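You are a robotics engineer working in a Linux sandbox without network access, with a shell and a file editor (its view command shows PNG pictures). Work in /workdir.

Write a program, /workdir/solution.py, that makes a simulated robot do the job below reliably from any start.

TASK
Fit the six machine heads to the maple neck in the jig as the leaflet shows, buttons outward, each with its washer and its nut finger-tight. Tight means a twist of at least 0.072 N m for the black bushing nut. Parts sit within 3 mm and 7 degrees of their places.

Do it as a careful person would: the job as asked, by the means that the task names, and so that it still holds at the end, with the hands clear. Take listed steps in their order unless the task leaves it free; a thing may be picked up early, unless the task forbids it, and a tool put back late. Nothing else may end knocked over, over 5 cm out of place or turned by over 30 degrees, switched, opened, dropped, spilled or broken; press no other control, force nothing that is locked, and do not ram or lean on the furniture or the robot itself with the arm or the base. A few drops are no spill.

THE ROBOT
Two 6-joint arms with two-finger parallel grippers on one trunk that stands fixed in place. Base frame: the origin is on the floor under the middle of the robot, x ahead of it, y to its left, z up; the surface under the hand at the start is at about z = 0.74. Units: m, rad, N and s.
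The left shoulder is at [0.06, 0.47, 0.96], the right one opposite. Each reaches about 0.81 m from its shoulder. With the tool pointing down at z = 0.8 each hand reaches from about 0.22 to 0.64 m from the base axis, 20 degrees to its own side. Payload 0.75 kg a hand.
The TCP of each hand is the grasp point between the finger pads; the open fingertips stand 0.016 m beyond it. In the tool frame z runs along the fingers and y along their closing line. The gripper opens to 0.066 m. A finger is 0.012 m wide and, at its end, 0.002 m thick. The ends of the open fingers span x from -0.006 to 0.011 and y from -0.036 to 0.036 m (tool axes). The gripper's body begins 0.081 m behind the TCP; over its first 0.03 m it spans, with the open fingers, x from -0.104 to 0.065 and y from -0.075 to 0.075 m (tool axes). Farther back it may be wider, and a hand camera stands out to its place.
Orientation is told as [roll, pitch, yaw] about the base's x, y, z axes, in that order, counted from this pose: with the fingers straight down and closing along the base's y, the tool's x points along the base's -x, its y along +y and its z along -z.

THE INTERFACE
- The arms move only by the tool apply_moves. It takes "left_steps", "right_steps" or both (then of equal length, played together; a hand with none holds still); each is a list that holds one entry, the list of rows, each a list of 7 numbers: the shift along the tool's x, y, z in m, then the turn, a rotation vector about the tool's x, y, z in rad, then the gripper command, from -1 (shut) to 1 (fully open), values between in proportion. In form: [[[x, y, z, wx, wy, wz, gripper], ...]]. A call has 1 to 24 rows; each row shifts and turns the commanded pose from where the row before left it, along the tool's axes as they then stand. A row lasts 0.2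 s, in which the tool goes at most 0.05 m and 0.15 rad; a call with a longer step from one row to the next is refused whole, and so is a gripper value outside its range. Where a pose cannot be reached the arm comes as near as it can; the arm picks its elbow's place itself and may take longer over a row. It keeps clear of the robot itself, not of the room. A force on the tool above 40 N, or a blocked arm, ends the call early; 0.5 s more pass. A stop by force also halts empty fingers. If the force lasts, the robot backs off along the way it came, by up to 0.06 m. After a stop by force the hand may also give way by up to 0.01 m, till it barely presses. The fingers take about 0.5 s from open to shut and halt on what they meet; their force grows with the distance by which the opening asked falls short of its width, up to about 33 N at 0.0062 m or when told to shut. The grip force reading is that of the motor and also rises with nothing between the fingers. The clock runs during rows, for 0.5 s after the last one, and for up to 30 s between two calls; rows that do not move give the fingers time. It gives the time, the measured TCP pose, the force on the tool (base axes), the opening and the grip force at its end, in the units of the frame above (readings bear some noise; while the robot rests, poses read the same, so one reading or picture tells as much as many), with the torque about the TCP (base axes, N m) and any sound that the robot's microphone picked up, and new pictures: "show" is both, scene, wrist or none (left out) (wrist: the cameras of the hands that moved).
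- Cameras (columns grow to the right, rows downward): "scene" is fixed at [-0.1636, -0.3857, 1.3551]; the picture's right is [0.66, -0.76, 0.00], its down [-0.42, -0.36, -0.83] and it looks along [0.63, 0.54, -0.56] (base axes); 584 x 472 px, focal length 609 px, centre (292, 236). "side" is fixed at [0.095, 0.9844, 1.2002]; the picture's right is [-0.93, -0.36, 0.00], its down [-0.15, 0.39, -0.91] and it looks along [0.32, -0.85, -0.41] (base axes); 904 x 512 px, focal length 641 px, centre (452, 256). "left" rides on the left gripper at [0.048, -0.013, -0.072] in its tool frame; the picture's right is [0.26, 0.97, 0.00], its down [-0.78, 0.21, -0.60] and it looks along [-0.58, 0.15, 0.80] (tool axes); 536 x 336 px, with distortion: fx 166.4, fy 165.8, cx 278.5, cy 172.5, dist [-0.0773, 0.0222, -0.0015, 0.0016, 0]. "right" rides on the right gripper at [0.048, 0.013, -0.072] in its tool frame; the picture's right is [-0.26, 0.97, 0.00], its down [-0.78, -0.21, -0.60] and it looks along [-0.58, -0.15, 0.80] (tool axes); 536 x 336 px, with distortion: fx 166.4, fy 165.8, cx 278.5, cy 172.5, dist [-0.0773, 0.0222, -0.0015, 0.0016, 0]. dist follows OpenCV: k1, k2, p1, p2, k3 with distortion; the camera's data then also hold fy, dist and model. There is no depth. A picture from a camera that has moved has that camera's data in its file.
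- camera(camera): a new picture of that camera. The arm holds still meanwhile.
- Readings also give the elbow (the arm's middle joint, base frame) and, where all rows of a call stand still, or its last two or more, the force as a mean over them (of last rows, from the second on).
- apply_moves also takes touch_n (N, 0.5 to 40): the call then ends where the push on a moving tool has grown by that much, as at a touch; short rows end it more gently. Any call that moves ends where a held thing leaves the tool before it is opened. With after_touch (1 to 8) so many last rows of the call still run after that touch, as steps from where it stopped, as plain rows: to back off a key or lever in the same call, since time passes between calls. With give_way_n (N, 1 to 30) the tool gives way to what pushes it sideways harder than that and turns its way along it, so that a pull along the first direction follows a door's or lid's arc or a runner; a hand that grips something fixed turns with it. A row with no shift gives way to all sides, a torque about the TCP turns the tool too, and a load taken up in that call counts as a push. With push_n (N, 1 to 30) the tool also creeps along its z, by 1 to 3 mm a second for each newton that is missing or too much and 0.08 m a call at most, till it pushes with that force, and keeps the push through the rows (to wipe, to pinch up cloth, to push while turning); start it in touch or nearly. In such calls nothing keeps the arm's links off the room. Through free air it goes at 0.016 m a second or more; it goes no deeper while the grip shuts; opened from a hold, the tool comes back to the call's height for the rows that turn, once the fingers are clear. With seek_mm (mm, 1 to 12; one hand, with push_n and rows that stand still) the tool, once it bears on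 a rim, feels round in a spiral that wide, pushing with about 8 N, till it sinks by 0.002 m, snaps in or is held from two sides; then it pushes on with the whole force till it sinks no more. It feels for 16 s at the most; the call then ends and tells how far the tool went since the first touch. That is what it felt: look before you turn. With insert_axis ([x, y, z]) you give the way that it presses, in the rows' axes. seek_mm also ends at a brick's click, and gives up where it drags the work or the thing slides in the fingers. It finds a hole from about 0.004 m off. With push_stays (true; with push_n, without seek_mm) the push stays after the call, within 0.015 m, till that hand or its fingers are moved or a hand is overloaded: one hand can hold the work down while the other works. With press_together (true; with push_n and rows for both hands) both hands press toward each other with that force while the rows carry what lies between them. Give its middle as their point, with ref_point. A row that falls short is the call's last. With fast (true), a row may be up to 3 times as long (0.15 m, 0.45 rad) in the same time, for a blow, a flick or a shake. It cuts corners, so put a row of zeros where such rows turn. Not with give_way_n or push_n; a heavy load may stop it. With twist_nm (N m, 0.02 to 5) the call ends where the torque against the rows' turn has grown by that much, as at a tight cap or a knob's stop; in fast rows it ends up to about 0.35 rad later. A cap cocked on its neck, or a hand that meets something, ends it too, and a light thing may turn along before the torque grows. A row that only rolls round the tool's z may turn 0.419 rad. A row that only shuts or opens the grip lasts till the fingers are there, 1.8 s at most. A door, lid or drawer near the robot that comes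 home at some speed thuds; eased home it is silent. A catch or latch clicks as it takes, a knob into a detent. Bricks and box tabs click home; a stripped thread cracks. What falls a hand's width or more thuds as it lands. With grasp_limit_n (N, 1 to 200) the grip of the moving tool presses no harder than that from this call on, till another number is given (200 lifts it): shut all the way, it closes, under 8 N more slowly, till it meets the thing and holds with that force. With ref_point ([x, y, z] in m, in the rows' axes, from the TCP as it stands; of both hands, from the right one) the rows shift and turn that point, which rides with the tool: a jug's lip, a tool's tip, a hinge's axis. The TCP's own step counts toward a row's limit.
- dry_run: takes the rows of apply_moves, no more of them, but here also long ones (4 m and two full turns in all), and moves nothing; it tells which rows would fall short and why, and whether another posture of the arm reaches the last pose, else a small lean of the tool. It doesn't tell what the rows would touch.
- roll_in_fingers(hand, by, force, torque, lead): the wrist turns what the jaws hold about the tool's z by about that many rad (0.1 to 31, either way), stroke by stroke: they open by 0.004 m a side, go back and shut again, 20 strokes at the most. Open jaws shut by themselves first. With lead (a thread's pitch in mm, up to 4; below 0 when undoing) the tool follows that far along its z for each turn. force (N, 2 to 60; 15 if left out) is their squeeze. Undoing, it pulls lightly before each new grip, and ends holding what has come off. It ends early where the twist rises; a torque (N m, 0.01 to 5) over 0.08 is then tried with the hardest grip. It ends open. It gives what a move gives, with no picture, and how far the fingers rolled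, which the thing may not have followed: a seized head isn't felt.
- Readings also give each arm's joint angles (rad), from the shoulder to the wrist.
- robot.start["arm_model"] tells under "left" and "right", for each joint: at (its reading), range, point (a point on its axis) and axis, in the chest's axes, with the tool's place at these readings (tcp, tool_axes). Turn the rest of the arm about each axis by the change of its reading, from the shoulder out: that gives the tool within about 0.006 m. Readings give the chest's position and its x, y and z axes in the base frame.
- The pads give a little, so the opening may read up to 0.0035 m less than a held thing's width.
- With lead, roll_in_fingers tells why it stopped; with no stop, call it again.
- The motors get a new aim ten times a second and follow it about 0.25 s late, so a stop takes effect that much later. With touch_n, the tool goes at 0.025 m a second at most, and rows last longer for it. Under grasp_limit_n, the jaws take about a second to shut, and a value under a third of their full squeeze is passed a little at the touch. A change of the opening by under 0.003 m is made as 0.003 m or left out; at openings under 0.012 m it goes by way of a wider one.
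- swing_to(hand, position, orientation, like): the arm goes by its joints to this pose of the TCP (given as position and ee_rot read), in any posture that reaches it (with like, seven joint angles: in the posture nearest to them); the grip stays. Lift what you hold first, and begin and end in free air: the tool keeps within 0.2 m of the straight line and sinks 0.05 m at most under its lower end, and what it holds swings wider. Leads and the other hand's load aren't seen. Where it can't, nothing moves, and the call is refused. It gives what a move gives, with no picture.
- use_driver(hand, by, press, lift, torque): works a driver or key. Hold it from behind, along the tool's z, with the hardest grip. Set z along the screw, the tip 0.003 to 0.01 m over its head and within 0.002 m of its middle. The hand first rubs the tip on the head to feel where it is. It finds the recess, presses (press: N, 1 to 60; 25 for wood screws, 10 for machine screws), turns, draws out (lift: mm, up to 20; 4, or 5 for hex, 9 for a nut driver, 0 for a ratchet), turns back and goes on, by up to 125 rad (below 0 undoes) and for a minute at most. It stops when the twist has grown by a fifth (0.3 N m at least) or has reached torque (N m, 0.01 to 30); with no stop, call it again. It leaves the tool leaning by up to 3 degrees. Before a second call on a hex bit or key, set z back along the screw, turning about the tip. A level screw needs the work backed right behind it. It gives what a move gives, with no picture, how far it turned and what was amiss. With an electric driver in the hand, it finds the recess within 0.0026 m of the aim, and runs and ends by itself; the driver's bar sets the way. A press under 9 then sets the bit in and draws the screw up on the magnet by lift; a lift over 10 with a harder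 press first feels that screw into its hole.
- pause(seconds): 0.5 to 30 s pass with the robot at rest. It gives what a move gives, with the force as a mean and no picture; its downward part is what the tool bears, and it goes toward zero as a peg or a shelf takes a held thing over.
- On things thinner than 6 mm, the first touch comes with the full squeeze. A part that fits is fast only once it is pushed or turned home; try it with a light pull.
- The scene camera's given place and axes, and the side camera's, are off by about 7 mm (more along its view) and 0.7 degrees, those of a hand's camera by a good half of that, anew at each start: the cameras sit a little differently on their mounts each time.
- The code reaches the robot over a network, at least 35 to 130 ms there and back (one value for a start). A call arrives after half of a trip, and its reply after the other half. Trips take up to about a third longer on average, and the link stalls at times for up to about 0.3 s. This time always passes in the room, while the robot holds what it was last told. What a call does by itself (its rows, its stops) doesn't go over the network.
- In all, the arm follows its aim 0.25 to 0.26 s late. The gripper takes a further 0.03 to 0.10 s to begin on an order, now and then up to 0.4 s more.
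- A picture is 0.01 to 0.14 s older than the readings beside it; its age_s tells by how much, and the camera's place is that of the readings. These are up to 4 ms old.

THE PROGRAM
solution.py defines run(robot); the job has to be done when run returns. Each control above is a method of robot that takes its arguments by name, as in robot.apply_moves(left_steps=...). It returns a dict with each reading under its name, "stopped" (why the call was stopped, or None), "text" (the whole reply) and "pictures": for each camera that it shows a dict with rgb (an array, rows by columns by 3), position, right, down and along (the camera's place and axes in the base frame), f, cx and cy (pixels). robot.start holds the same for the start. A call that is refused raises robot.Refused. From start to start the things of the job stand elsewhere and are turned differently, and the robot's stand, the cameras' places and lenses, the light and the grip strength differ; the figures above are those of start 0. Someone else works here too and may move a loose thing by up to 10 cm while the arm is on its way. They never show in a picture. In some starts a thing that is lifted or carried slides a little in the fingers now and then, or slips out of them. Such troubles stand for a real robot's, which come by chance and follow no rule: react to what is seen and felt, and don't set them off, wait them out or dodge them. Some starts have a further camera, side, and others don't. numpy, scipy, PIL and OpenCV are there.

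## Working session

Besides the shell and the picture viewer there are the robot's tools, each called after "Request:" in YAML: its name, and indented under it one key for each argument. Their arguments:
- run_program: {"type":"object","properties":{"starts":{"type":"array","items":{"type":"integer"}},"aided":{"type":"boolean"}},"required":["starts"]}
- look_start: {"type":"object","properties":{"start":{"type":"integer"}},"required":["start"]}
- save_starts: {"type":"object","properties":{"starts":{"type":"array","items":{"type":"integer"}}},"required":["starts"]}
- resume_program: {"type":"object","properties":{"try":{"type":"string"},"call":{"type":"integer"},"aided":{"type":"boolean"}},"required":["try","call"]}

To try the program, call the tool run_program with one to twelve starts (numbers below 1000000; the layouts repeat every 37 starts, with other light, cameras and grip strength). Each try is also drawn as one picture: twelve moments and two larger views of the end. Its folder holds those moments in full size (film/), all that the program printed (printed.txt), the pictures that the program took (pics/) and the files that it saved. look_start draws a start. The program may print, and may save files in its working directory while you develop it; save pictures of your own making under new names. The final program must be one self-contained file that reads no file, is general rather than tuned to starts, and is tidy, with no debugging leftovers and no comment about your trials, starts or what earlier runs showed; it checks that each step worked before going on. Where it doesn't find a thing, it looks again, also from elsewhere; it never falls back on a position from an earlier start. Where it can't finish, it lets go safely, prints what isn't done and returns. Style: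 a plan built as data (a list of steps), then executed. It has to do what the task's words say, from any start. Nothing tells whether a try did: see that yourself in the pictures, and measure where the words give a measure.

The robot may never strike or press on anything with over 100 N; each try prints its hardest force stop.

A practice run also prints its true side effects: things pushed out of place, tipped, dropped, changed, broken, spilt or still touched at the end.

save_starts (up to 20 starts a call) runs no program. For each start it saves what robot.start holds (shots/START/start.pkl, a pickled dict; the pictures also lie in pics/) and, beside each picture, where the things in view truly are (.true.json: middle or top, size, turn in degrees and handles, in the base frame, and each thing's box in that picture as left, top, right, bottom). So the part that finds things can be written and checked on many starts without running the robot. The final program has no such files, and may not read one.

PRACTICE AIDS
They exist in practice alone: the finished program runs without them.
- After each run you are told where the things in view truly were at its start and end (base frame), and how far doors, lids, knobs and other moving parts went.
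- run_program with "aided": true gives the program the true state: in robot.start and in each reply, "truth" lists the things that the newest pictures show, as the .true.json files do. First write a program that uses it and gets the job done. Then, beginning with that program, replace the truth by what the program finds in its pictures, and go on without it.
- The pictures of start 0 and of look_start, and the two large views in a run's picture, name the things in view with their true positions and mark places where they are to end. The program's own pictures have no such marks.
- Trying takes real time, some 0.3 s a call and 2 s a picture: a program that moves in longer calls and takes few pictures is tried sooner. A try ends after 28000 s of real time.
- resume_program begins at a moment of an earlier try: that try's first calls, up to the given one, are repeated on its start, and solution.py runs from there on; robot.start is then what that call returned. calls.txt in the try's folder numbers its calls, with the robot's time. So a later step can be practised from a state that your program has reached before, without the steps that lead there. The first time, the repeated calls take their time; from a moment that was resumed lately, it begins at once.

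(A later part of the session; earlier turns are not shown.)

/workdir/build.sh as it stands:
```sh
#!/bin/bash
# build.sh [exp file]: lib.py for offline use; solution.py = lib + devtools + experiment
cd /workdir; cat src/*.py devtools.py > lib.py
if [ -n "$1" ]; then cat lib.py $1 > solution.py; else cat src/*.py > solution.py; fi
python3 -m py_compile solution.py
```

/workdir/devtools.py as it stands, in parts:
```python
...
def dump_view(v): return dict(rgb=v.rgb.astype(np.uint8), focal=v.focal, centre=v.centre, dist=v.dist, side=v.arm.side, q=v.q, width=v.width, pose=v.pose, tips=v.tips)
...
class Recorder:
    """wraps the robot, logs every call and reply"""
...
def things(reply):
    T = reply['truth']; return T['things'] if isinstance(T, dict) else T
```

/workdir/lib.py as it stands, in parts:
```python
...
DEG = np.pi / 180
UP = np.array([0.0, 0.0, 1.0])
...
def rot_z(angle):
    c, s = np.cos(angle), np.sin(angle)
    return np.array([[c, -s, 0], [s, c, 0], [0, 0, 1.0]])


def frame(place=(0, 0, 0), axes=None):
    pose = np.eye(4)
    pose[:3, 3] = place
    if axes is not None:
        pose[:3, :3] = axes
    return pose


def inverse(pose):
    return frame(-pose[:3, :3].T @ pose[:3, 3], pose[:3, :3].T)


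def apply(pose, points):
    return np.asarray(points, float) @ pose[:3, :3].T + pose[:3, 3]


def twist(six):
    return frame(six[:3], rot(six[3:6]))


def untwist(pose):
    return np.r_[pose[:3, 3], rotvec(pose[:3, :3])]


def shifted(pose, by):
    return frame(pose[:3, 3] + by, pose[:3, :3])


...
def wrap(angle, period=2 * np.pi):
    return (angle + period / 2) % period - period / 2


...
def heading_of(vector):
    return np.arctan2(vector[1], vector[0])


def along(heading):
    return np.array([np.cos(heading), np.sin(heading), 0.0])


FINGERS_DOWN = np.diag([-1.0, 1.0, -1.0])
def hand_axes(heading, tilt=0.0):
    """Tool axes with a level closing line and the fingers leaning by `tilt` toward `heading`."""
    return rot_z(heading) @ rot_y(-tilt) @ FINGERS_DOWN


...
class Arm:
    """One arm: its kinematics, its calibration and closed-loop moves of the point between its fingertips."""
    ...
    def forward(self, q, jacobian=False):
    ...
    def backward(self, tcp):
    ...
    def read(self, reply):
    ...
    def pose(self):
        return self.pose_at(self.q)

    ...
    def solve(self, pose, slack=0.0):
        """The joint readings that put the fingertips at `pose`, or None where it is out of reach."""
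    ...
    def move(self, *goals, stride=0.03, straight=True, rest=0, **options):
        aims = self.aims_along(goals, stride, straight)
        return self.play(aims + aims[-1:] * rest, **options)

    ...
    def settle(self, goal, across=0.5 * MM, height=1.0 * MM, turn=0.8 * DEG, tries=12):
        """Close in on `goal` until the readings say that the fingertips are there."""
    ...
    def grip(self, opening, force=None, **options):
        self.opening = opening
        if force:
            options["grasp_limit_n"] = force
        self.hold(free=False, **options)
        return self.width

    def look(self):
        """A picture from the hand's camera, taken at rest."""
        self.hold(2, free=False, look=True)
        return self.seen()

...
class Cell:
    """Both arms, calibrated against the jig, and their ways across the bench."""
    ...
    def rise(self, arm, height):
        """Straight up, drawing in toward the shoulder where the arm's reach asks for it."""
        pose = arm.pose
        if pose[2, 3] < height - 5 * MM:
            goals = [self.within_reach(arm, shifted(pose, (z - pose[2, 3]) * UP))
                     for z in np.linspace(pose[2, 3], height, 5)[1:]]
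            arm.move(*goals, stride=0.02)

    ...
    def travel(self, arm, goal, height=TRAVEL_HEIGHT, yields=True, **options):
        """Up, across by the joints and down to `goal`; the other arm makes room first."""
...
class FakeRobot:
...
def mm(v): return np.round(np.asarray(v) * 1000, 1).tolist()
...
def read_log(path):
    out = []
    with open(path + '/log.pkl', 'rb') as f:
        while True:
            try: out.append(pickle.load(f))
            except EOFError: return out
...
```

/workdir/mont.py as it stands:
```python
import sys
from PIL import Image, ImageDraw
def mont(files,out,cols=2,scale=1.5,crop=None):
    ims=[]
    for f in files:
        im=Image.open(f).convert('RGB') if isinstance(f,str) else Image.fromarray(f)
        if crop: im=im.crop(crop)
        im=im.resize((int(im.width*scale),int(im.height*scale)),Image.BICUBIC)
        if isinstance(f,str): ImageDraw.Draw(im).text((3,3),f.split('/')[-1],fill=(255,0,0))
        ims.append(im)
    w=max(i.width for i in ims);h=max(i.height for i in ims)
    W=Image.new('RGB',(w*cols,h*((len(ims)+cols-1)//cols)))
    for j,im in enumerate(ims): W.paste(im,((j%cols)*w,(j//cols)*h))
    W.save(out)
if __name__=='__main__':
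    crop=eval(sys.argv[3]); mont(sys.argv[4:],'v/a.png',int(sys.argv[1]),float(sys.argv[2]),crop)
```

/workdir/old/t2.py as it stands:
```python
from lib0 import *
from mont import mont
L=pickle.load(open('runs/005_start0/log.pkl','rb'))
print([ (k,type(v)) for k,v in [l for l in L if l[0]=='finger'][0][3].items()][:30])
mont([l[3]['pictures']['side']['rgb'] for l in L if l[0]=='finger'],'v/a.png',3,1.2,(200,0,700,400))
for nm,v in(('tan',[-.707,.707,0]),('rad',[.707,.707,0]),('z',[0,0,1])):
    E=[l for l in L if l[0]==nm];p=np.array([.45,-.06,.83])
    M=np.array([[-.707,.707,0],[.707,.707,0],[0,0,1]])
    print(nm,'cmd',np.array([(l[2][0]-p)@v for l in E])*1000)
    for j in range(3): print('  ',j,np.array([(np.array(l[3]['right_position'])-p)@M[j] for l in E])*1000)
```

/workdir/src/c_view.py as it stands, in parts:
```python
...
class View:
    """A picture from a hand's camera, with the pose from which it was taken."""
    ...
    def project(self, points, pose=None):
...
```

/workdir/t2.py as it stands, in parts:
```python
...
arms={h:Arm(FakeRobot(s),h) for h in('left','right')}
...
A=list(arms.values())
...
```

View /workdir/v/a.png

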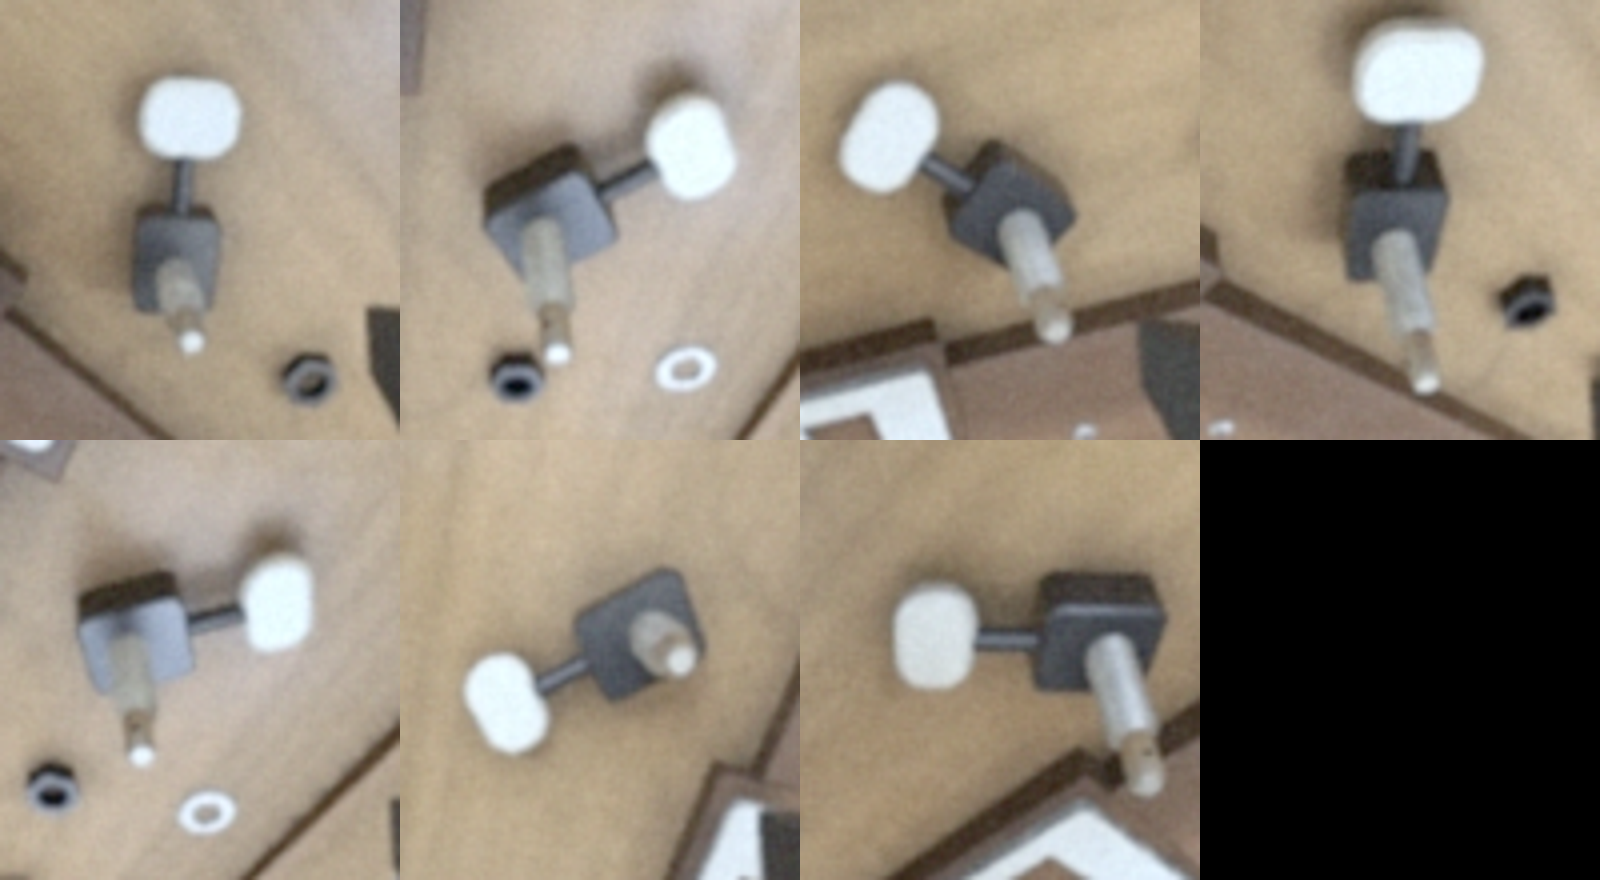

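```bash
cd /workdir && cat >> t2.py <<'EOF'
H=[]
for f in sorted(glob.glob('runs/006_start0/pics/0*.json'))[21:]:
    d=json.load(open(f));d['rgb']=np.array(Image.open(f[:-4]+'png').convert('RGB'));a=arms['right']
    cam=frame(d['position'],np.array([d['right'],d['down'],d['along']]).T)
    a.q=a.backward(cam@inverse(a.mount));H.append(View(d,a))
pickle.dump([dump_view(v) for v in H],open('v/headviews.pkl','wb'))
pickle.dump([(a.errors,a.base) for a in A],open('v/cal0.pkl','wb'))
c=[(298,108),(282,108),(305,105),(292,90),(292,95),(300,92),(288,95)]
def tri(pts):
    def px(i,p): return np.array([c[i][0]-50+(p[0]%400+.5)/4-.5,c[i][1]-55+(p[1]%440+.5)/4-.5])
    r=least_squares(lambda X:np.concatenate([H[i].project(X)-px(i,p) for i,p in pts.items()]),[-.09,.08,.02]);return r.x,np.abs(r.fun).max()
for n,p in dict(tip={0:(191,342),1:(557,353),2:(1055,329),3:(1426,383),4:(141,754),5:(680,661),6:(1147,781)},button={0:(190,120),1:(692,150),2:(889,138),3:(1418,78),4:(277,607),5:(508,704),6:(935,638)},
  washer={1:(686,369),4:(207,812)},shaftout={0:(184,160),1:(652,172),2:(923,161),3:(1408,123),4:(244,614),5:(540,689),6:(977,639)}).items():
    X,e=tri(p);print(n,mm(X),mm(apply(inverse(A[0].base),X)),round(e,2))
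EOF
python3 t2.py | tail -4; python3 -c "
import json
d=json.load(open('/workdir/shots/0/pics/000_scene.true.json'));d=d['things'] if isinstance(d,dict) else d
for t in d: print(t)" | head -8
```

```text
tip [-76.9, 98.7, 45.5] [384.6, 59.3, 786.3] 0.42
button [-102.4, 76.3, 8.0] [359.3, 36.7, 748.8] 0.58
washer [-127.7, 140.0, 4.1] [333.5, 100.2, 744.9] 0.04
shaftout [-96.1, 81.5, 8.3] [365.5, 42.0, 749.1] 1.39
{'name': 'maple guitar neck', 'centre': [0.592, 0.18, 0.753], 'size': [0.662, 0.074, 0.027], 'yaw': -90.0, 'tilt': 0, 'foot_top_z': [0.74, 0.767], 'box': [208, 163, 512, 316]}
{'name': 'black machine head', 'centre': [0.371, 0.18, 0.763], 'size': [0.021, 0.052, 0.047], 'yaw': -167.0, 'tilt': 0, 'foot_top_z': [0.74, 0.787], 'box': [238, 263, 270, 294]}
{'name': 'steel washer', 'centre': [0.286, 0.175, 0.741], 'size': [0.018, 0.018, 0.002], 'yaw': 82.0, 'tilt': 0, 'foot_top_z': [0.74, 0.742], 'box': [212, 313, 224, 321]}
{'name': 'black machine head', 'centre': [0.343, 0.553, 0.763], 'size': [0.021, 0.052, 0.047], 'yaw': -58.0, 'tilt': 0, 'foot_top_z': [0.74, 0.787], 'box': [96, 200, 116, 225]}
{'name': 'steel washer', 'centre': [0.332, 0.098, 0.741], 'size': [0.018, 0.018, 0.002], 'yaw': 90.0, 'tilt': 0, 'foot_top_z': [0.74, 0.742], 'box': [269, 319, 281, 328]}
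{'name': 'black machine head', 'centre': [0.335, 0.483, 0.763], 'size': [0.021, 0.052, 0.047], 'yaw': 79.0, 'tilt': 0, 'foot_top_z': [0.74, 0.787], 'box': [110, 208, 138, 236]}
{'name': 'steel washer', 'centre': [0.37, -0.048, 0.741], 'size': [0.018, 0.018, 0.002], 'yaw': 105.0, 'tilt': 0, 'foot_top_z': [0.74, 0.742], 'box': [363, 351, 376, 360]}
{'name': 'black machine head', 'centre': [0.323, 0.3, 0.763], 'size': [0.021, 0.052, 0.047], 'yaw': -69.0, 'tilt': 0, 'foot_top_z': [0.74, 0.787], 'box': [171, 256, 195, 283]}
```

```bash
cd /workdir && python3 -c "
import json
d=json.load(open('/workdir/shots/0/pics/000_scene.true.json'));d=d['things'] if isinstance(d,dict) else d
for t in d: print(t['name'],t['centre'],t['yaw'])" | grep -v washer
cat >> devtools.py <<'EOF'
def dev_cell(robot, cal='/workdir/v/cal0.pkl'):
    c = Cell(robot)
    for a, (e, b) in zip(c.arms, pickle.load(open(cal, 'rb'))): a.errors, a.base = e, b
    return c
def true_of(c, T, word, near):
    t = min((t for t in T if word in t['name']), key=lambda t: np.hypot(*(np.array(t['centre'][:2]) - near)))
    return apply(c.arms[0].base, np.array(t['centre']) + [.0007, .0015, .0008]), t['yaw'] * DEG
EOF
cat > exp.py <<'EOF'
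def run(robot):
    robot=Recorder(robot);T=things(robot.start)
    c=dev_cell(robot);L,R=c.arms;a=L
    cam=robot.start['pictures']['side'];C=apply(a.base,cam['position']);D=np.array(cam['along'])
    def pick(P,z,hd,op,tilt=0,press=0):
        g=frame([P[0],P[1],z],hand_axes(hd,tilt));a.opening=op
        c.travel(a,shifted(g,.03*UP));t0=a.reply['t'];e0=mm(a.pose[:3,3]-g[:3,3]-.03*UP)
        ok=a.settle(shifted(g,.03*UP));t1=a.reply['t'];a.look()
        a.move(shifted(g,.004*UP),stride=.006);e1=mm(a.pose[:3,3]-g[:3,3]-.004*UP);t2=a.reply['t'];ok2=a.settle(shifted(g,.004*UP));t3=a.reply['t']
        a.move(shifted(g,-press*UP),stride=.002,free=False);e2=mm(a.pose[:3,3]-g[:3,3]);a.look()
        w=a.grip(0);a.look();print(e0,ok,round((t1-t0)/.78),e1,ok2,round((t3-t2)/.78),e2,'w',mm(w),a.reply['left_grasp_force'])
        c.rise(a,.1);a.look();print('w',mm(a.width));return g
    def show(views,d=.15):
        out=[]
        for tilt,roll in views:
            ax=hand_axes(heading_of(-D),tilt*DEG)@rot_z(roll*DEG)
            p=frame(C+D*d-ax[:,2]*.008,ax)
            if a.solve(p) is None: print('no',tilt,roll);continue
            a.move(p,stride=.04,straight=False,rest=2);robot.camera(camera='side')
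    def back(g,op):
        c.travel(a,shifted(g,.02*UP),height=.15);a.move(shifted(g,.001*UP),stride=.004);a.settle(shifted(g,.001*UP));a.grip(op);c.rise(a,.1);a.look()
    mid=frame(apply(a.base,[.3,.7,1.05]),hand_axes(.8,.3))
    P,yaw=true_of(c,T,'head',[.323,.3]);P=P-.014*along(yaw+np.pi/2)*SIGN
    g=pick(P,.028,wrap(yaw,np.pi),.03)
    a.move(mid,stride=.04,straight=False);show([(24,0),(24,45),(24,90),(24,-90),(70,0),(114,0)]);a.move(mid,stride=.04,straight=False);back(g,.03)
    P,yaw=true_of(c,T,'nut',[.383,.237])
    g=pick(P,.003,-.6,.03)
    a.move(mid,stride=.04,straight=False);show([(24,0),(70,0),(114,0)],.12);a.move(mid,stride=.04,straight=False);back(g,.03)
    P,yaw=true_of(c,T,'washer',[.286,.175])
    g=pick(P,.0,-.6,.028,press=.003)
    a.move(mid,stride=.04,straight=False);show([(24,0),(70,0),(114,0)],.12);a.move(mid,stride=.04,straight=False);back(g,.03)
EOF
```

```text
maple guitar neck [0.592, 0.18, 0.753] -90.0
black machine head [0.371, 0.18, 0.763] -167.0
black machine head [0.343, 0.553, 0.763] -58.0
black machine head [0.335, 0.483, 0.763] 79.0
black machine head [0.323, 0.3, 0.763] -69.0
black machine head [0.337, 0.412, 0.763] -165.0
black machine head [0.373, 0.043, 0.763] 131.0
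black bushing nut [0.328, 0.155, 0.743] -115.0
black bushing nut [0.383, 0.237, 0.743] -56.0
black bushing nut [0.381, 0.106, 0.743] 37.0
```

```bash
cd /workdir && sed -i 's/\*SIGN//' exp.py && ./build.sh exp.py && echo ok
```

```text
ok
```

Request:
run_program:
  starts: [0]
  aided: true

```text
start 0: the program ran to its end; ended at 291 s after 168 calls; force stops 0; side effects: none; picture: runs/007_start0/film.png
truly, at the start (base frame, m): maple guitar neck middle [0.592, 0.18, 0.753], turned -90.0 degrees; black machine head middle [0.371, 0.18, 0.763], turned -167.0 degrees; steel washer middle [0.286, 0.175, 0.741], turned 82.0 degrees; black machine head middle [0.343, 0.553, 0.763], turned -58.0 degrees; steel washer middle [0.332, 0.098, 0.741], turned 90.0 degrees; black machine head middle [0.335, 0.483, 0.763], turned 79.0 degrees; steel washer middle [0.37, -0.048, 0.741], turned 105.0 degrees; black machine head middle [0.323, 0.3, 0.763], turned -69.0 degrees; steel washer middle [0.372, -0.113, 0.741], turned 55.0 degrees; black machine head middle [0.337, 0.412, 0.763], turned -165.0 degrees; steel washer middle [0.281, 0.013, 0.741], turned 95.0 degrees; black machine head middle [0.373, 0.043, 0.763], turned 131.0 degrees; steel washer middle [0.314, -0.106, 0.741], turned 92.0 degrees; black bushing nut middle [0.328, 0.155, 0.743], turned -115.0 degrees; black bushing nut middle [0.383, 0.237, 0.743], turned -56.0 degrees; black bushing nut middle [0.381, 0.106, 0.743], turned 37.0 degrees
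truly, at the end (base frame, m): maple guitar neck middle [0.592, 0.18, 0.753], turned -90.0 degrees; black machine head middle [0.371, 0.18, 0.763], turned -167.0 degrees; steel washer middle [0.285, 0.173, 0.741], turned 76.0 degrees; black machine head middle [0.343, 0.553, 0.763], turned -58.0 degrees; steel washer middle [0.332, 0.098, 0.741], turned 90.0 degrees; black machine head middle [0.335, 0.483, 0.763], turned 79.0 degrees; steel washer middle [0.37, -0.048, 0.741], turned 105.0 degrees; black machine head middle [0.328, 0.299, 0.763], turned -68.0 degrees; steel washer middle [0.372, -0.113, 0.741], turned 55.0 degrees; black machine head middle [0.337, 0.412, 0.763], turned -165.0 degrees; steel washer middle [0.281, 0.013, 0.741], turned 95.0 degrees; black machine head middle [0.373, 0.043, 0.763], turned 131.0 degrees; steel washer middle [0.314, -0.106, 0.741], turned 92.0 degrees; black bushing nut middle [0.328, 0.155, 0.743], turned -115.0 degrees; black bushing nut middle [0.382, 0.234, 0.743], turned -64.0 degrees; black bushing nut middle [0.381, 0.106, 0.743], turned 37.0 degrees
[-2.2, 1.0, -1.4] False 12 [-4.0, 2.7, -2.3] True 10 [-1.4, 0.8, -1.7] w 7.8 32.7
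w 7.8
[-1.3, 0.9, -1.2] True 4 [-1.0, 1.9, -2.2] True 5 [-0.7, 1.8, -0.4] w 13.0 32.7
w 13.0
[-0.1, 2.9, -1.3] True 11 [1.2, -0.7, 0.3] True 4 [1.0, 1.5, -0.5] w 15.5 32.6
w 15.5
```

```bash
cd /workdir && ls runs/007_start0/pics/*.png | xargs -n1 basename | tr '\n' ' '; python3 mont.py 4 1.25 "(300,90,620,420)" $(ls runs/007_start0/pics/*_side.png | grep -v 000_) && echo ok
```

```text
000_left.png 000_right.png 000_scene.png 000_side.png 021_left.png 036_left.png 038_left.png 041_left.png 047_side.png 049_side.png 051_side.png 055_side.png 059_side.png 063_side.png 089_left.png 098_left.png 107_left.png 109_left.png 112_left.png 118_side.png 122_side.png 126_side.png 147_left.png 162_left.png 169_left.png 172_left.png 174_left.png 180_side.png 184_side.png 187_side.png 201_left.png ok
```

View /workdir/v/a.png

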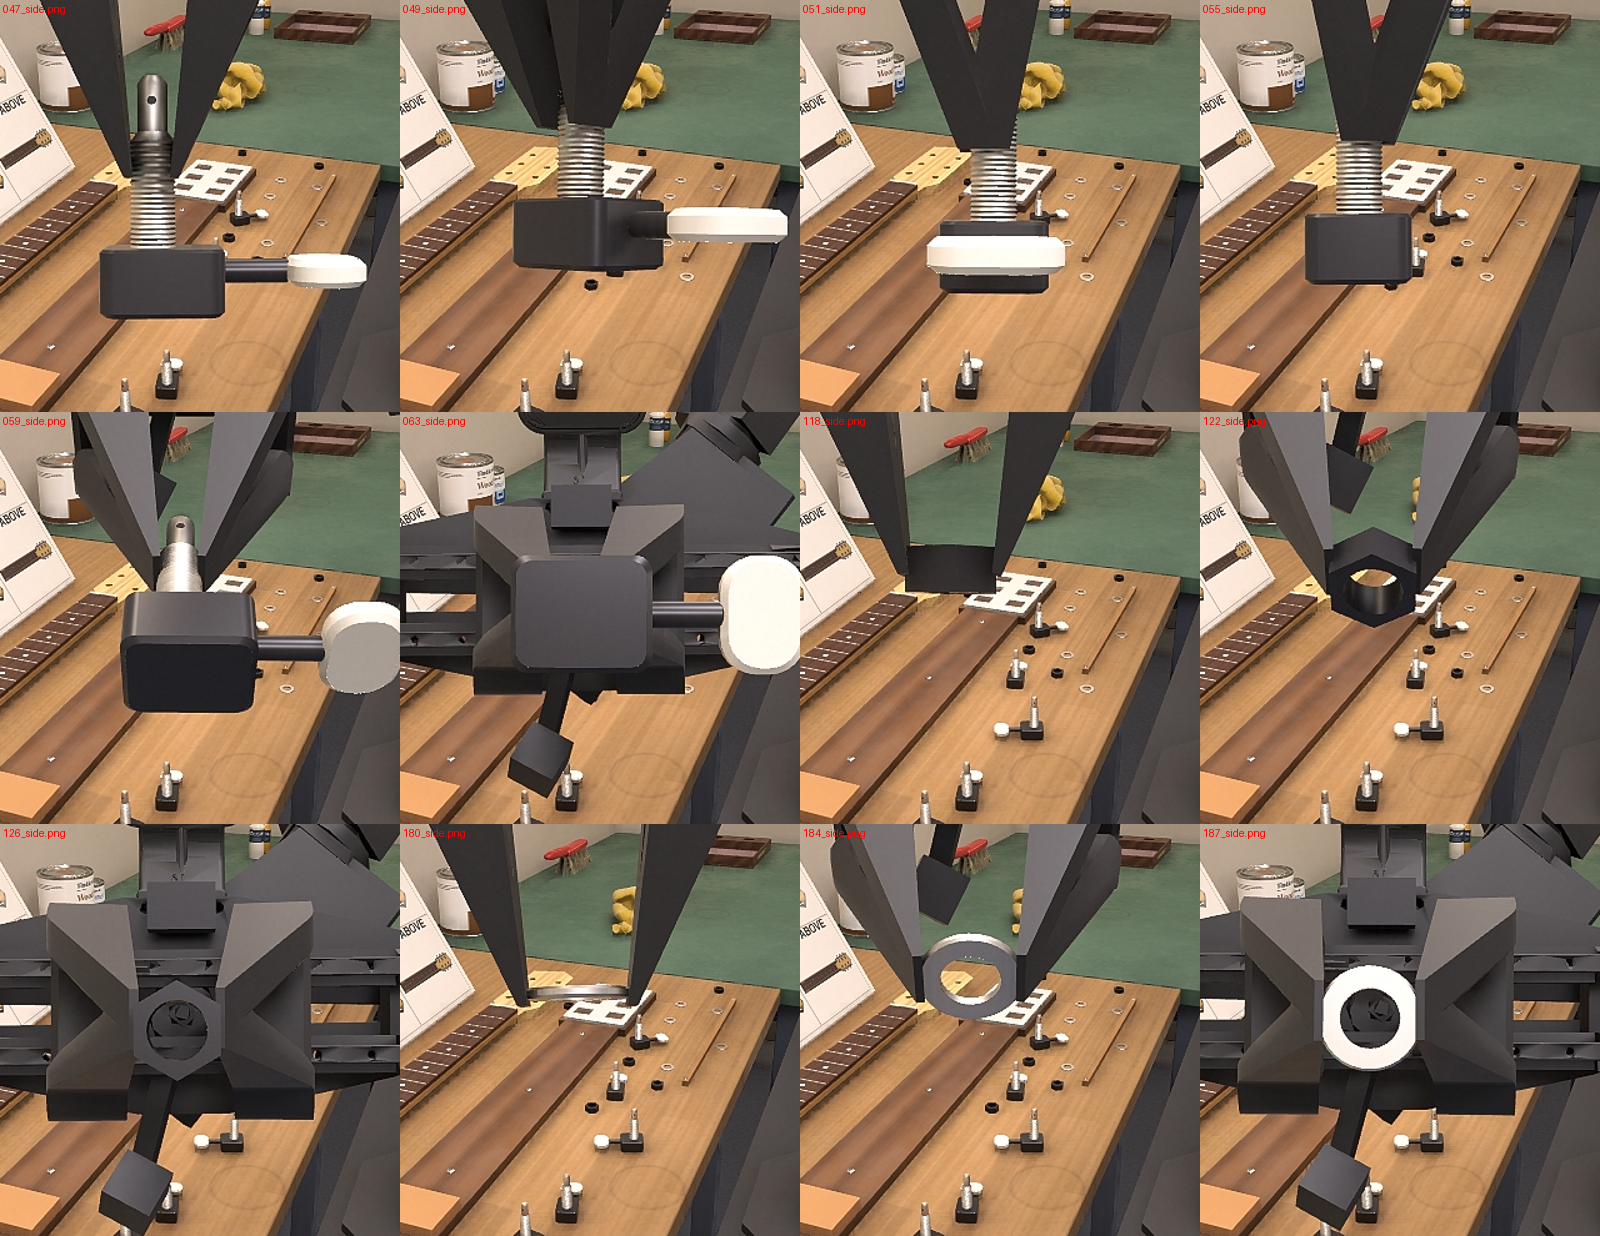

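```bash
cd /workdir
cat > t3.py <<'EOF'
from lib import *
L=read_log(sys.argv[1]);s=L[0][2];a=Arm(FakeRobot(s),'left')
cmd=a.forward(a.q+a.lead);qc=a.q+a.lead
for i,(n,kw,r) in enumerate(L[1:int(sys.argv[3])],1):
    if n!='apply_moves' or 'left_steps' not in kw: continue
    for row in kw['left_steps'][0]: cmd=cmd@twist(np.array(row[:6]))
    q0=a.q;a.read(r);qn=a.backward(cmd)
    if qn is None: print('none');continue
    f=lambda v:' '.join(f'{x*1e3:6.1f}' for x in v)
    if i>=int(sys.argv[2]): print(f"{i:3d} {len(kw['left_steps'][0]):2d} dcmd {f(np.clip(qn-qc,-.999,.999))} | dq {f(np.clip(a.q-q0,-.999,.999))} | lead {f(qn-a.q)}")
    qc=qn
print(np.round(a.q,2).tolist())
EOF
python3 t3.py runs/007_start0 4 36
```

```text
  4 15 dcmd -140.7  130.6  349.9   11.5 -459.0 -509.8 | dq -142.8  108.5  347.2   16.9 -451.2 -521.3 | lead   -2.5    6.5   10.8   -6.4  -11.8    6.2
  5  1 dcmd    0.2  -34.2   -2.6   -6.1   -4.2    4.1 | dq    0.3  -12.5    2.6   -7.1  -13.1    6.4 | lead   -2.6  -15.2    5.7   -5.3   -2.9    3.9
  6  1 dcmd    0.2   34.5    0.0    8.1    0.1   -4.9 | dq   -0.4   14.1    0.9    8.5   -3.0   -7.2 | lead   -2.0    5.2    4.8   -5.7    0.1    6.1
  7  1 dcmd    0.1  -36.1   -0.0   -7.8    5.4    5.9 | dq    0.3  -10.4   -0.5   -1.8   10.5    1.1 | lead   -2.2  -20.5    5.3  -11.7   -5.0   10.9
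  8  1 dcmd   -0.1   33.2   -0.1   -1.0  -11.1    1.9 | dq   -0.3    7.5   -0.2   -7.7  -14.5   16.7 | lead   -2.1    5.2    5.4   -5.0   -1.6   -3.9
  9  1 dcmd    0.1  -33.8   -0.0    9.6   12.2  -10.1 | dq    1.0  -11.2    0.3    5.9   11.7  -10.6 | lead   -3.0  -17.5    5.0   -1.2   -1.1   -3.4
 10  1 dcmd    0.6   34.3   -0.0   -9.4  -10.9    2.1 | dq   -0.4    8.8    0.4    2.5  -10.1  -13.3 | lead   -2.0    7.9    4.6  -13.2   -1.9   12.1
 11  1 dcmd    0.1  -33.3   -0.1    0.0   10.5    8.7 | dq    0.1  -11.1    0.1   -5.9    3.3   15.0 | lead   -2.0  -14.3    4.5   -7.3    5.3    5.8
 12  1 dcmd   -0.1   35.1    0.1    6.7   -0.1   -5.2 | dq    0.1   10.3    1.3    7.2    2.3   -7.9 | lead   -2.2   10.5    3.3   -7.9    3.0    8.5
 13  1 dcmd    0.2  -33.7   -0.1   -9.5  -11.1    7.3 | dq   -0.6  -10.3   -0.2  -10.5   -1.0    7.9 | lead   -1.4  -12.9    3.4   -6.9   -7.2    7.9
 14  1 dcmd   -0.1   34.0    0.1   10.1    3.6   -7.0 | dq   -1.5   13.6    0.5   10.7   -2.4   -8.6 | lead    0.0    7.6    2.9   -7.4   -1.1    9.5
 15  1 dcmd    0.2  -34.0   -0.1   -0.1   -0.1    0.1 | dq   -0.4  -13.3   -0.3    1.6    2.2   -2.2 | lead    0.5  -13.2    3.1   -9.2   -3.4   11.8
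 16  1 dcmd   -0.2   33.8    0.1   -4.0    0.1    1.2 | dq   -0.1   12.2    1.0   -1.8   -1.8    2.0 | lead    0.5    8.5    2.2  -11.3   -1.5   10.9
 17  2 dcmd    0.0    0.0    0.0    0.0    0.0    0.0 | dq   -0.1    0.4    0.5   -0.1   -0.1   -0.0 | lead    0.6    8.1    1.7  -11.3   -1.4   10.9
 18  4 dcmd    3.5   76.8   15.7   -9.8  -83.2   11.0 | dq    3.6   78.4   12.4   -8.6  -74.7   10.6 | lead    0.5    6.5    5.0  -12.5   -9.9   11.4
 19  1 dcmd   -0.5  -37.1    0.1    1.1  -13.6   -0.4 | dq   -0.2  -16.3   -0.7   -1.7  -20.0    1.6 | lead    0.3  -14.3    5.8   -9.6   -3.5    9.4
 20  1 dcmd   -0.4   35.9   -0.2    6.1   11.8   -4.9 | dq    1.3   10.7    1.6    5.5    8.4   -5.2 | lead   -1.5   10.9    4.0   -9.0   -0.2    9.7
 21  1 dcmd    0.2  -33.5    0.0  -10.5  -13.4    8.8 | dq   -1.0   -8.8    0.4   -7.3   -6.3    3.6 | lead   -0.3  -13.8    3.7  -12.1   -7.2   14.9
 22  1 dcmd   -0.2   33.9   -0.0   10.0    2.0   -3.9 | dq   -0.1   10.9   -0.4   10.8   -1.8   -2.7 | lead   -0.3    9.2    4.1  -13.0   -3.5   13.7
 23  1 dcmd    0.2  -33.4    0.0   -9.3    7.1    0.0 | dq    0.0  -11.5    0.0  -15.8    6.7    8.3 | lead   -0.1  -12.7    4.1   -6.4   -3.1    5.4
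 24  1 dcmd   -0.2   34.7   -0.1    9.9  -10.8   -6.7 | dq   -0.3   10.4    1.1   15.0   -8.2  -13.1 | lead    0.0   11.6    2.9  -11.5   -5.7   11.8
 25  1 dcmd    0.1  -32.9    0.1   -8.3   -0.1    6.0 | dq    0.7  -12.9    0.8   -2.9    0.5    2.2 | lead   -0.6   -8.4    2.1  -16.8   -6.3   15.6
 26  1 dcmd   -0.2   34.1   -0.1   -2.0    0.5    2.4 | dq    0.0   14.7   -0.7   -5.2    1.8   14.1 | lead   -0.9   11.0    2.7  -13.6   -7.6    4.0
 27  1 dcmd    0.2  -34.8    0.1    0.8    1.6   -7.3 | dq    1.3  -13.1    0.4   -3.5    4.4   -2.8 | lead   -1.9  -10.6    2.4   -9.4  -10.4   -0.5
 28  1 dcmd   -0.2   35.1   -0.1   -0.2   -3.6    5.5 | dq    0.3    8.3    0.2    0.0   -7.3    0.1 | lead   -2.4   16.1    2.0   -9.6   -6.8    5.0
 29  2 dcmd   -3.7   16.3  -18.2    7.2   11.9   -7.6 | dq   -0.0   21.1   -7.8    0.3    5.5   -0.2 | lead   -6.1   11.3   -8.5   -2.7   -0.4   -2.4
 30  2 dcmd    0.0    0.0    0.0    0.0    0.0    0.0 | dq    0.1   -0.1   -0.3    0.0    0.1    0.0 | lead   -6.2   11.5   -8.2   -2.7   -0.6   -2.5
 31  1 dcmd    0.0    0.0    0.0    0.0    0.0    0.0 | dq    0.1    0.6   -2.0    1.3    4.5   -0.5 | lead   -6.3   10.8   -6.2   -4.1   -5.1   -2.0
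 32  2 dcmd    0.0    0.0    0.0    0.0    0.0    0.0 | dq   -0.1    0.8   -1.2   -0.1    0.6   -0.0 | lead   -6.2   10.0   -5.0   -4.0   -5.7   -2.0
 33  4 dcmd    4.5 -224.1  -56.0    1.6  262.5    1.4 | dq   -4.3 -200.6  -55.6    2.9  256.1   -1.7 | lead    2.6  -13.5   -5.4   -5.4    0.7    1.1
 34  2 dcmd    0.0    0.0    0.0    0.0    0.0    0.0 | dq    0.3   -4.0    0.5    0.0    2.7    2.2 | lead    2.3   -9.5   -5.9   -5.5   -2.0   -1.1
 35 24 dcmd -931.9 -254.5 -224.2  -13.7  263.3  443.9 | dq -933.8 -246.8 -218.7   -0.5  262.4  424.6 | lead    4.2  -17.2  -11.4  -18.7   -1.1   18.2
[-0.33, -0.17, 1.99, 0.04, 1.11, -0.15]
```

```bash
cd /workdir && cat > exp.py <<'EOF'
def run(robot):
    robot=Recorder(robot);c=dev_cell(robot);A=c.arms;cmd={};out=[]
    def post(a,r,tilt,sw,az):
        m=np.sign(a.shoulder[1]);h=-m*az*DEG
        return a.solve(frame(a.root*[1,1,0]+r*along(h)+.15*UP,hand_axes(h+m*sw*DEG,tilt*DEG)))
    for a in A:
        q=post(a,.4,0,0,10);p=a.forward(q);R=p[:3,:3]@FINGERS_DOWN
        rpy=[np.arctan2(R[2,1],R[2,2]),-np.arcsin(R[2,0]),np.arctan2(R[1,0],R[0,0])]
        r=robot.swing_to(hand=a.side,position=p[:3,3].tolist(),orientation=list(map(float,rpy)));cmd[a]=q;a.read(r);print(mm(q-a.q))
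    def go(tag,Q,n):
        kw={}
        for a in A:
            P=[a.forward(q) for q in np.linspace(cmd[a],Q[a],n+1)];cmd[a]=Q[a]
            kw[a.side+'_steps']=[[[*map(float,untwist(inverse(x)@y)),1.] for x,y in zip(P,P[1:])]]
        r=robot.apply_moves(**kw)
        for a in A:a.read(r);out.append((tag,a.side,cmd[a].copy(),a.q.copy(),r['stopped']))
    for k,(r,tilt,sw,az) in enumerate([(.4,0,0,10),(.3,0,0,10),(.25,0,40,0),(.35,30,0,-10),(.45,30,60,10),(.5,0,60,20),(.5,0,-60,0),(.56,0,0,20),(.6,20,0,20),(.66,40,0,20),(.63,40,40,20),(.58,40,-40,10),(.5,20,0,-20),(.42,0,0,-20)]):
        Q={a:post(a,r,tilt,sw,az) for a in A}
        if any(q is None for q in Q.values()):print('no',k);continue
        go((k,'go'),{a:Q[a]-.05 for a in A},16)
        go((k,'pre'),{a:Q[a]-.09 for a in A},2)
        go((k,'up'),{a:Q[a]-.02 for a in A},5)
        for i in range(6):go((k,'u'),{a:cmd[a]+.002 for a in A},1)
        go((k,'down'),{a:cmd[a]-.06 for a in A},5)
        for i in range(6):go((k,'d'),{a:cmd[a]-.002 for a in A},1)
    pickle.dump(out,open('id.pkl','wb'))
EOF
./build.sh exp.py && echo ok
```

```text
ok
```

Request:
run_program:
  starts: [0]
  aided: true

```text
start 0: the program ran to its end; ended at 250 s after 226 calls; force stops 0; side effects: none; picture: runs/008_start0/film.png
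truly, at the start (base frame, m): maple guitar neck middle [0.592, 0.18, 0.753], turned -90.0 degrees; black machine head middle [0.371, 0.18, 0.763], turned -167.0 degrees; steel washer middle [0.286, 0.175, 0.741], turned 82.0 degrees; black machine head middle [0.343, 0.553, 0.763], turned -58.0 degrees; steel washer middle [0.332, 0.098, 0.741], turned 90.0 degrees; black machine head middle [0.335, 0.483, 0.763], turned 79.0 degrees; steel washer middle [0.37, -0.048, 0.741], turned 105.0 degrees; black machine head middle [0.323, 0.3, 0.763], turned -69.0 degrees; steel washer middle [0.372, -0.113, 0.741], turned 55.0 degrees; black machine head middle [0.337, 0.412, 0.763], turned -165.0 degrees; steel washer middle [0.281, 0.013, 0.741], turned 95.0 degrees; black machine head middle [0.373, 0.043, 0.763], turned 131.0 degrees; steel washer middle [0.314, -0.106, 0.741], turned 92.0 degrees; black bushing nut middle [0.328, 0.155, 0.743], turned -115.0 degrees; black bushing nut middle [0.383, 0.237, 0.743], turned -56.0 degrees; black bushing nut middle [0.381, 0.106, 0.743], turned 37.0 degrees
truly, at the end (base frame, m): maple guitar neck middle [0.592, 0.18, 0.753], turned -90.0 degrees; black machine head middle [0.371, 0.18, 0.763], turned -167.0 degrees; steel washer middle [0.286, 0.175, 0.741], turned 82.0 degrees; black machine head middle [0.343, 0.553, 0.763], turned -58.0 degrees; steel washer middle [0.332, 0.098, 0.741], turned 90.0 degrees; black machine head middle [0.335, 0.483, 0.763], turned 79.0 degrees; steel washer middle [0.37, -0.048, 0.741], turned 105.0 degrees; black machine head middle [0.323, 0.3, 0.763], turned -69.0 degrees; steel washer middle [0.372, -0.113, 0.741], turned 55.0 degrees; black machine head middle [0.337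, 0.412, 0.763], turned -165.0 degrees; steel washer middle [0.281, 0.013, 0.741], turned 95.0 degrees; black machine head middle [0.373, 0.043, 0.763], turned 131.0 degrees; steel washer middle [0.314, -0.106, 0.741], turned 92.0 degrees; black bushing nut middle [0.328, 0.155, 0.743], turned -115.0 degrees; black bushing nut middle [0.383, 0.237, 0.743], turned -56.0 degrees; black bushing nut middle [0.381, 0.106, 0.743], turned 37.0 degrees
[-1.4, -5.6, -0.2, 3.2, -2.5, -3.9]
[0.8, -3.3, -1.3, -2.4, -1.5, -6.7]
```

```bash
cd /workdir && cat > t4.py <<'EOF'
from lib import *
O=pickle.load(open('runs/008_start0/id.pkl','rb'))
f=lambda v:' '.join(f'{x*1e3:5.1f}' for x in v)
for side in('left','right'):
  print(side)
  for k in range(14):
    D=[o for o in O if o[0][0]==k and o[1]==side]
    if not D: continue
    hi=np.array([c-q for t,_,c,q,_ in D if t[1] in('u',)]);lo=np.array([c-q for t,_,c,q,_ in D if t[1] in('d',)])
    print(k,np.round(D[2][3][1:5],1).tolist(),'half',f((hi.mean(0)-lo.mean(0))/2),'| mid',f((hi.mean(0)+lo.mean(0))/2))
for k in (0,9):
  D=[o for o in O if o[0][0]==k and o[1]=='left']
  for t,_,c,q,_ in D: print(t,f(c-q))
EOF
python3 t4.py
```

```text
left
0 [0.2, 1.7, 0.0, 1.1] half   2.3  12.5   4.0   3.2   3.0   2.6 | mid  -0.4 -15.3  -6.3   0.8  -4.5  -1.8
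1 [-0.1, 2.1, 0.0, 1.0] half   2.8   8.7   6.2   0.9   2.7   2.1 | mid   0.3 -11.8  -5.9   0.9  -4.0  -0.5
2 [-0.2, 2.3, 0.0, 1.0] half   4.2   8.6   5.5   1.6   1.5   3.7 | mid   4.1  -8.3  -4.8  -2.6  -4.7   5.4
3 [-0.2, 2.4, 0.0, 0.3] half   0.8  12.1   3.2   6.6   3.2  -7.8 | mid  -0.2  -7.2  -5.7  -2.2  -8.5   3.2
4 [0.3, 1.8, -0.6, 0.9] half   3.0  12.1   4.0   2.7   3.5   0.6 | mid   1.5 -16.1  -5.2  -5.9  -1.2   6.1
5 [0.6, 1.2, 0.0, 1.3] half   2.4  17.2   0.4   2.3   5.5   3.7 | mid   0.3 -23.0  -5.8  -1.8  -4.6   2.1
6 [0.5, 1.2, 0.0, 1.3] half   1.8  14.0   5.0   3.4   0.6  -0.6 | mid   0.1 -22.1  -3.0  -0.4  -4.4   1.9
7 [0.8, 0.8, 0.0, 1.5] half   2.7  14.1  -2.5   3.2   3.1   2.3 | mid   0.1 -20.6 -12.0   0.4  -0.9  -0.3
8 [0.7, 1.1, 0.0, 1.0] half   3.6  19.3  -3.6   1.9   6.9   1.2 | mid   0.3 -19.3 -13.9   0.6  -2.2   0.8
9 [0.7, 1.2, 0.0, 0.5] half   2.3  17.4   1.2   2.3   3.2   0.0 | mid  -0.1 -24.1 -10.4  -0.6  -4.5   0.1
10 [0.7, 1.1, -0.6, 0.9] half   3.4  17.3   4.4   1.4   0.8  -0.1 | mid  -0.0 -21.1  -8.8  -3.7  -0.9   1.1
11 [0.5, 1.4, 0.8, 0.8] half   3.0  16.3   3.1   0.4   2.2   2.7 | mid  -0.3 -22.0  -7.7   3.8   0.3  -0.5
12 [0.3, 1.6, 0.0, 0.7] half   2.5  13.9   3.1   2.0   3.2  -2.1 | mid  -0.8 -21.0  -5.2   2.1  -7.6  -3.0
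13 [0.3, 1.7, 0.0, 1.1] half   2.2  14.4   2.7   1.3   5.2   2.7 | mid  -0.9 -19.8  -2.5   0.7  -8.5  -2.6
right
0 [0.2, 1.8, -0.1, 1.1] half   2.3  12.9   3.3   2.4   7.2   2.6 | mid   0.3 -18.6  -5.9  -1.1   1.0  -0.4
1 [-0.1, 2.2, -0.1, 1.0] half   2.2  10.7   4.7   1.6   5.1   2.4 | mid   0.5 -16.0  -6.0  -0.2  -1.7   0.4
2 [-0.2, 2.3, -0.1, 1.0] half   5.2   9.3   5.9   0.4   4.0   6.1 | mid   3.6  -8.9  -8.8  -1.2  -0.5   3.4
3 [-0.2, 2.4, -0.1, 0.4] half   2.5   9.2   5.9   1.3   2.5   1.3 | mid   2.4 -12.4  -5.9  -1.2  -4.4   3.1
4 [0.3, 1.8, -0.7, 1.0] half   3.1  13.9   2.2   5.1   5.5  -1.6 | mid   1.2 -21.7  -4.0  -3.0  -1.3   1.5
5 [0.6, 1.2, -0.1, 1.3] half   2.0  14.5   4.3   2.8   2.0   2.1 | mid   0.9 -23.8  -3.2  -0.7  -3.5  -0.9
6 [0.5, 1.2, -0.1, 1.3] half   2.9  14.1   6.3   1.9   0.6   3.6 | mid   0.3 -21.3  -5.6   1.0  -2.4   1.1
7 [0.8, 0.7, -0.1, 1.5] half   2.7  15.4  -3.3   3.9   4.1   2.0 | mid   0.5 -26.4  -1.8   0.0  -5.7   2.8
8 [0.7, 1.1, -0.1, 1.0] half   2.1  16.8   0.3   2.7   3.4   0.8 | mid   0.9 -24.1  -6.7  -0.9  -5.5   1.7
9 [0.7, 1.2, -0.1, 0.5] half   2.4  18.7  -0.4   1.5   6.2   0.6 | mid   0.0 -24.9  -9.3  -1.0  -3.1   1.5
10 [0.7, 1.1, -0.8, 0.9] half   2.0  18.2  -1.5   4.4   5.1  -4.1 | mid   0.6 -21.8 -11.1  -4.8  -3.2   1.7
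11 [0.5, 1.4, 0.7, 0.8] half   1.9  16.4   4.4   3.0   2.6  -1.3 | mid   1.1 -20.4  -7.9   7.4  -5.5  -3.0
12 [0.3, 1.7, -0.1, 0.8] half   1.3  15.1   3.3   2.6   3.1  -2.1 | mid   0.8 -19.1  -3.3   2.0  -5.6   0.1
13 [0.3, 1.7, -0.1, 1.1] half   4.0  14.1   3.3   1.9   3.7   2.7 | mid   0.2 -19.3  -2.9   1.7  -7.3   1.1
(0, 'go')  -3.8 -28.0 -13.3   3.6  -7.5  -5.5
(0, 'pre')  -3.3 -24.0 -18.3  -1.3  -7.8  -1.8
(0, 'up')   0.3   0.5  -1.9   2.8   0.8  -1.1
(0, 'u')   1.9  -1.0  -2.2   4.6  -1.7   0.7
(0, 'u')  -0.5  -1.9  -0.7   6.8  -0.0  -1.6
(0, 'u')   0.9  -4.8   1.0   3.9  -5.1  -0.8
(0, 'u')   2.4  -2.8  -4.0   3.7  -1.1   1.4
(0, 'u')   2.4  -3.7  -2.7   3.9  -2.8   1.3
(0, 'u')   4.1  -2.7  -5.2   1.2   2.0   3.7
(0, 'down')  -3.5 -26.6 -15.3  -3.9  -4.9  -6.4
(0, 'd')  -3.6 -28.4  -8.1  -5.3  -6.5  -5.7
(0, 'd')  -1.7 -28.6  -8.1  -3.2  -6.6  -3.9
(0, 'd')  -3.9 -29.6  -9.6  -0.8  -8.2  -6.2
(0, 'd')  -1.9 -28.5 -10.7  -3.1 -10.5  -3.1
(0, 'd')  -4.0 -25.6 -13.5  -0.1  -5.7  -5.7
(0, 'd')  -1.4 -26.4 -11.8  -1.9  -7.9  -2.0
(9, 'go')   2.6  -9.1  -1.9   3.6 -11.4  -1.1
(9, 'pre')   0.4 -33.5 -27.4  -3.1   4.8  -4.0
(9, 'up')   0.3  -2.9 -14.9   0.8   6.1   2.3
(9, 'u')   2.3  -5.4 -12.1  -2.6  -2.4   6.0
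(9, 'u')   2.8  -5.9 -10.8   0.9  -0.1   4.5
(9, 'u')   2.1  -9.7  -8.8   2.6  -5.4   0.1
(9, 'u')   3.2  -8.0  -7.1   0.1  -1.2   1.1
(9, 'u')   1.7  -6.0  -7.9   1.9  -2.0  -4.0
(9, 'u')   1.0  -5.4  -8.1   7.7   3.1  -7.1
(9, 'down')  -1.2 -44.8 -10.9  -2.5  -6.4  -1.7
(9, 'd')  -2.9 -45.8  -8.7  -2.1  -6.6  -1.7
(9, 'd')  -3.0 -41.7 -10.4  -3.8  -7.8  -0.1
(9, 'd')  -0.5 -38.3 -11.8   1.0  -7.1  -1.9
(9, 'd')  -2.4 -40.0 -11.4  -3.3 -11.0   2.6
(9, 'd')  -1.6 -41.3 -13.4 -14.4  -9.0  11.7
(9, 'd')  -3.8 -42.1 -13.8   5.1  -4.5 -10.2
```

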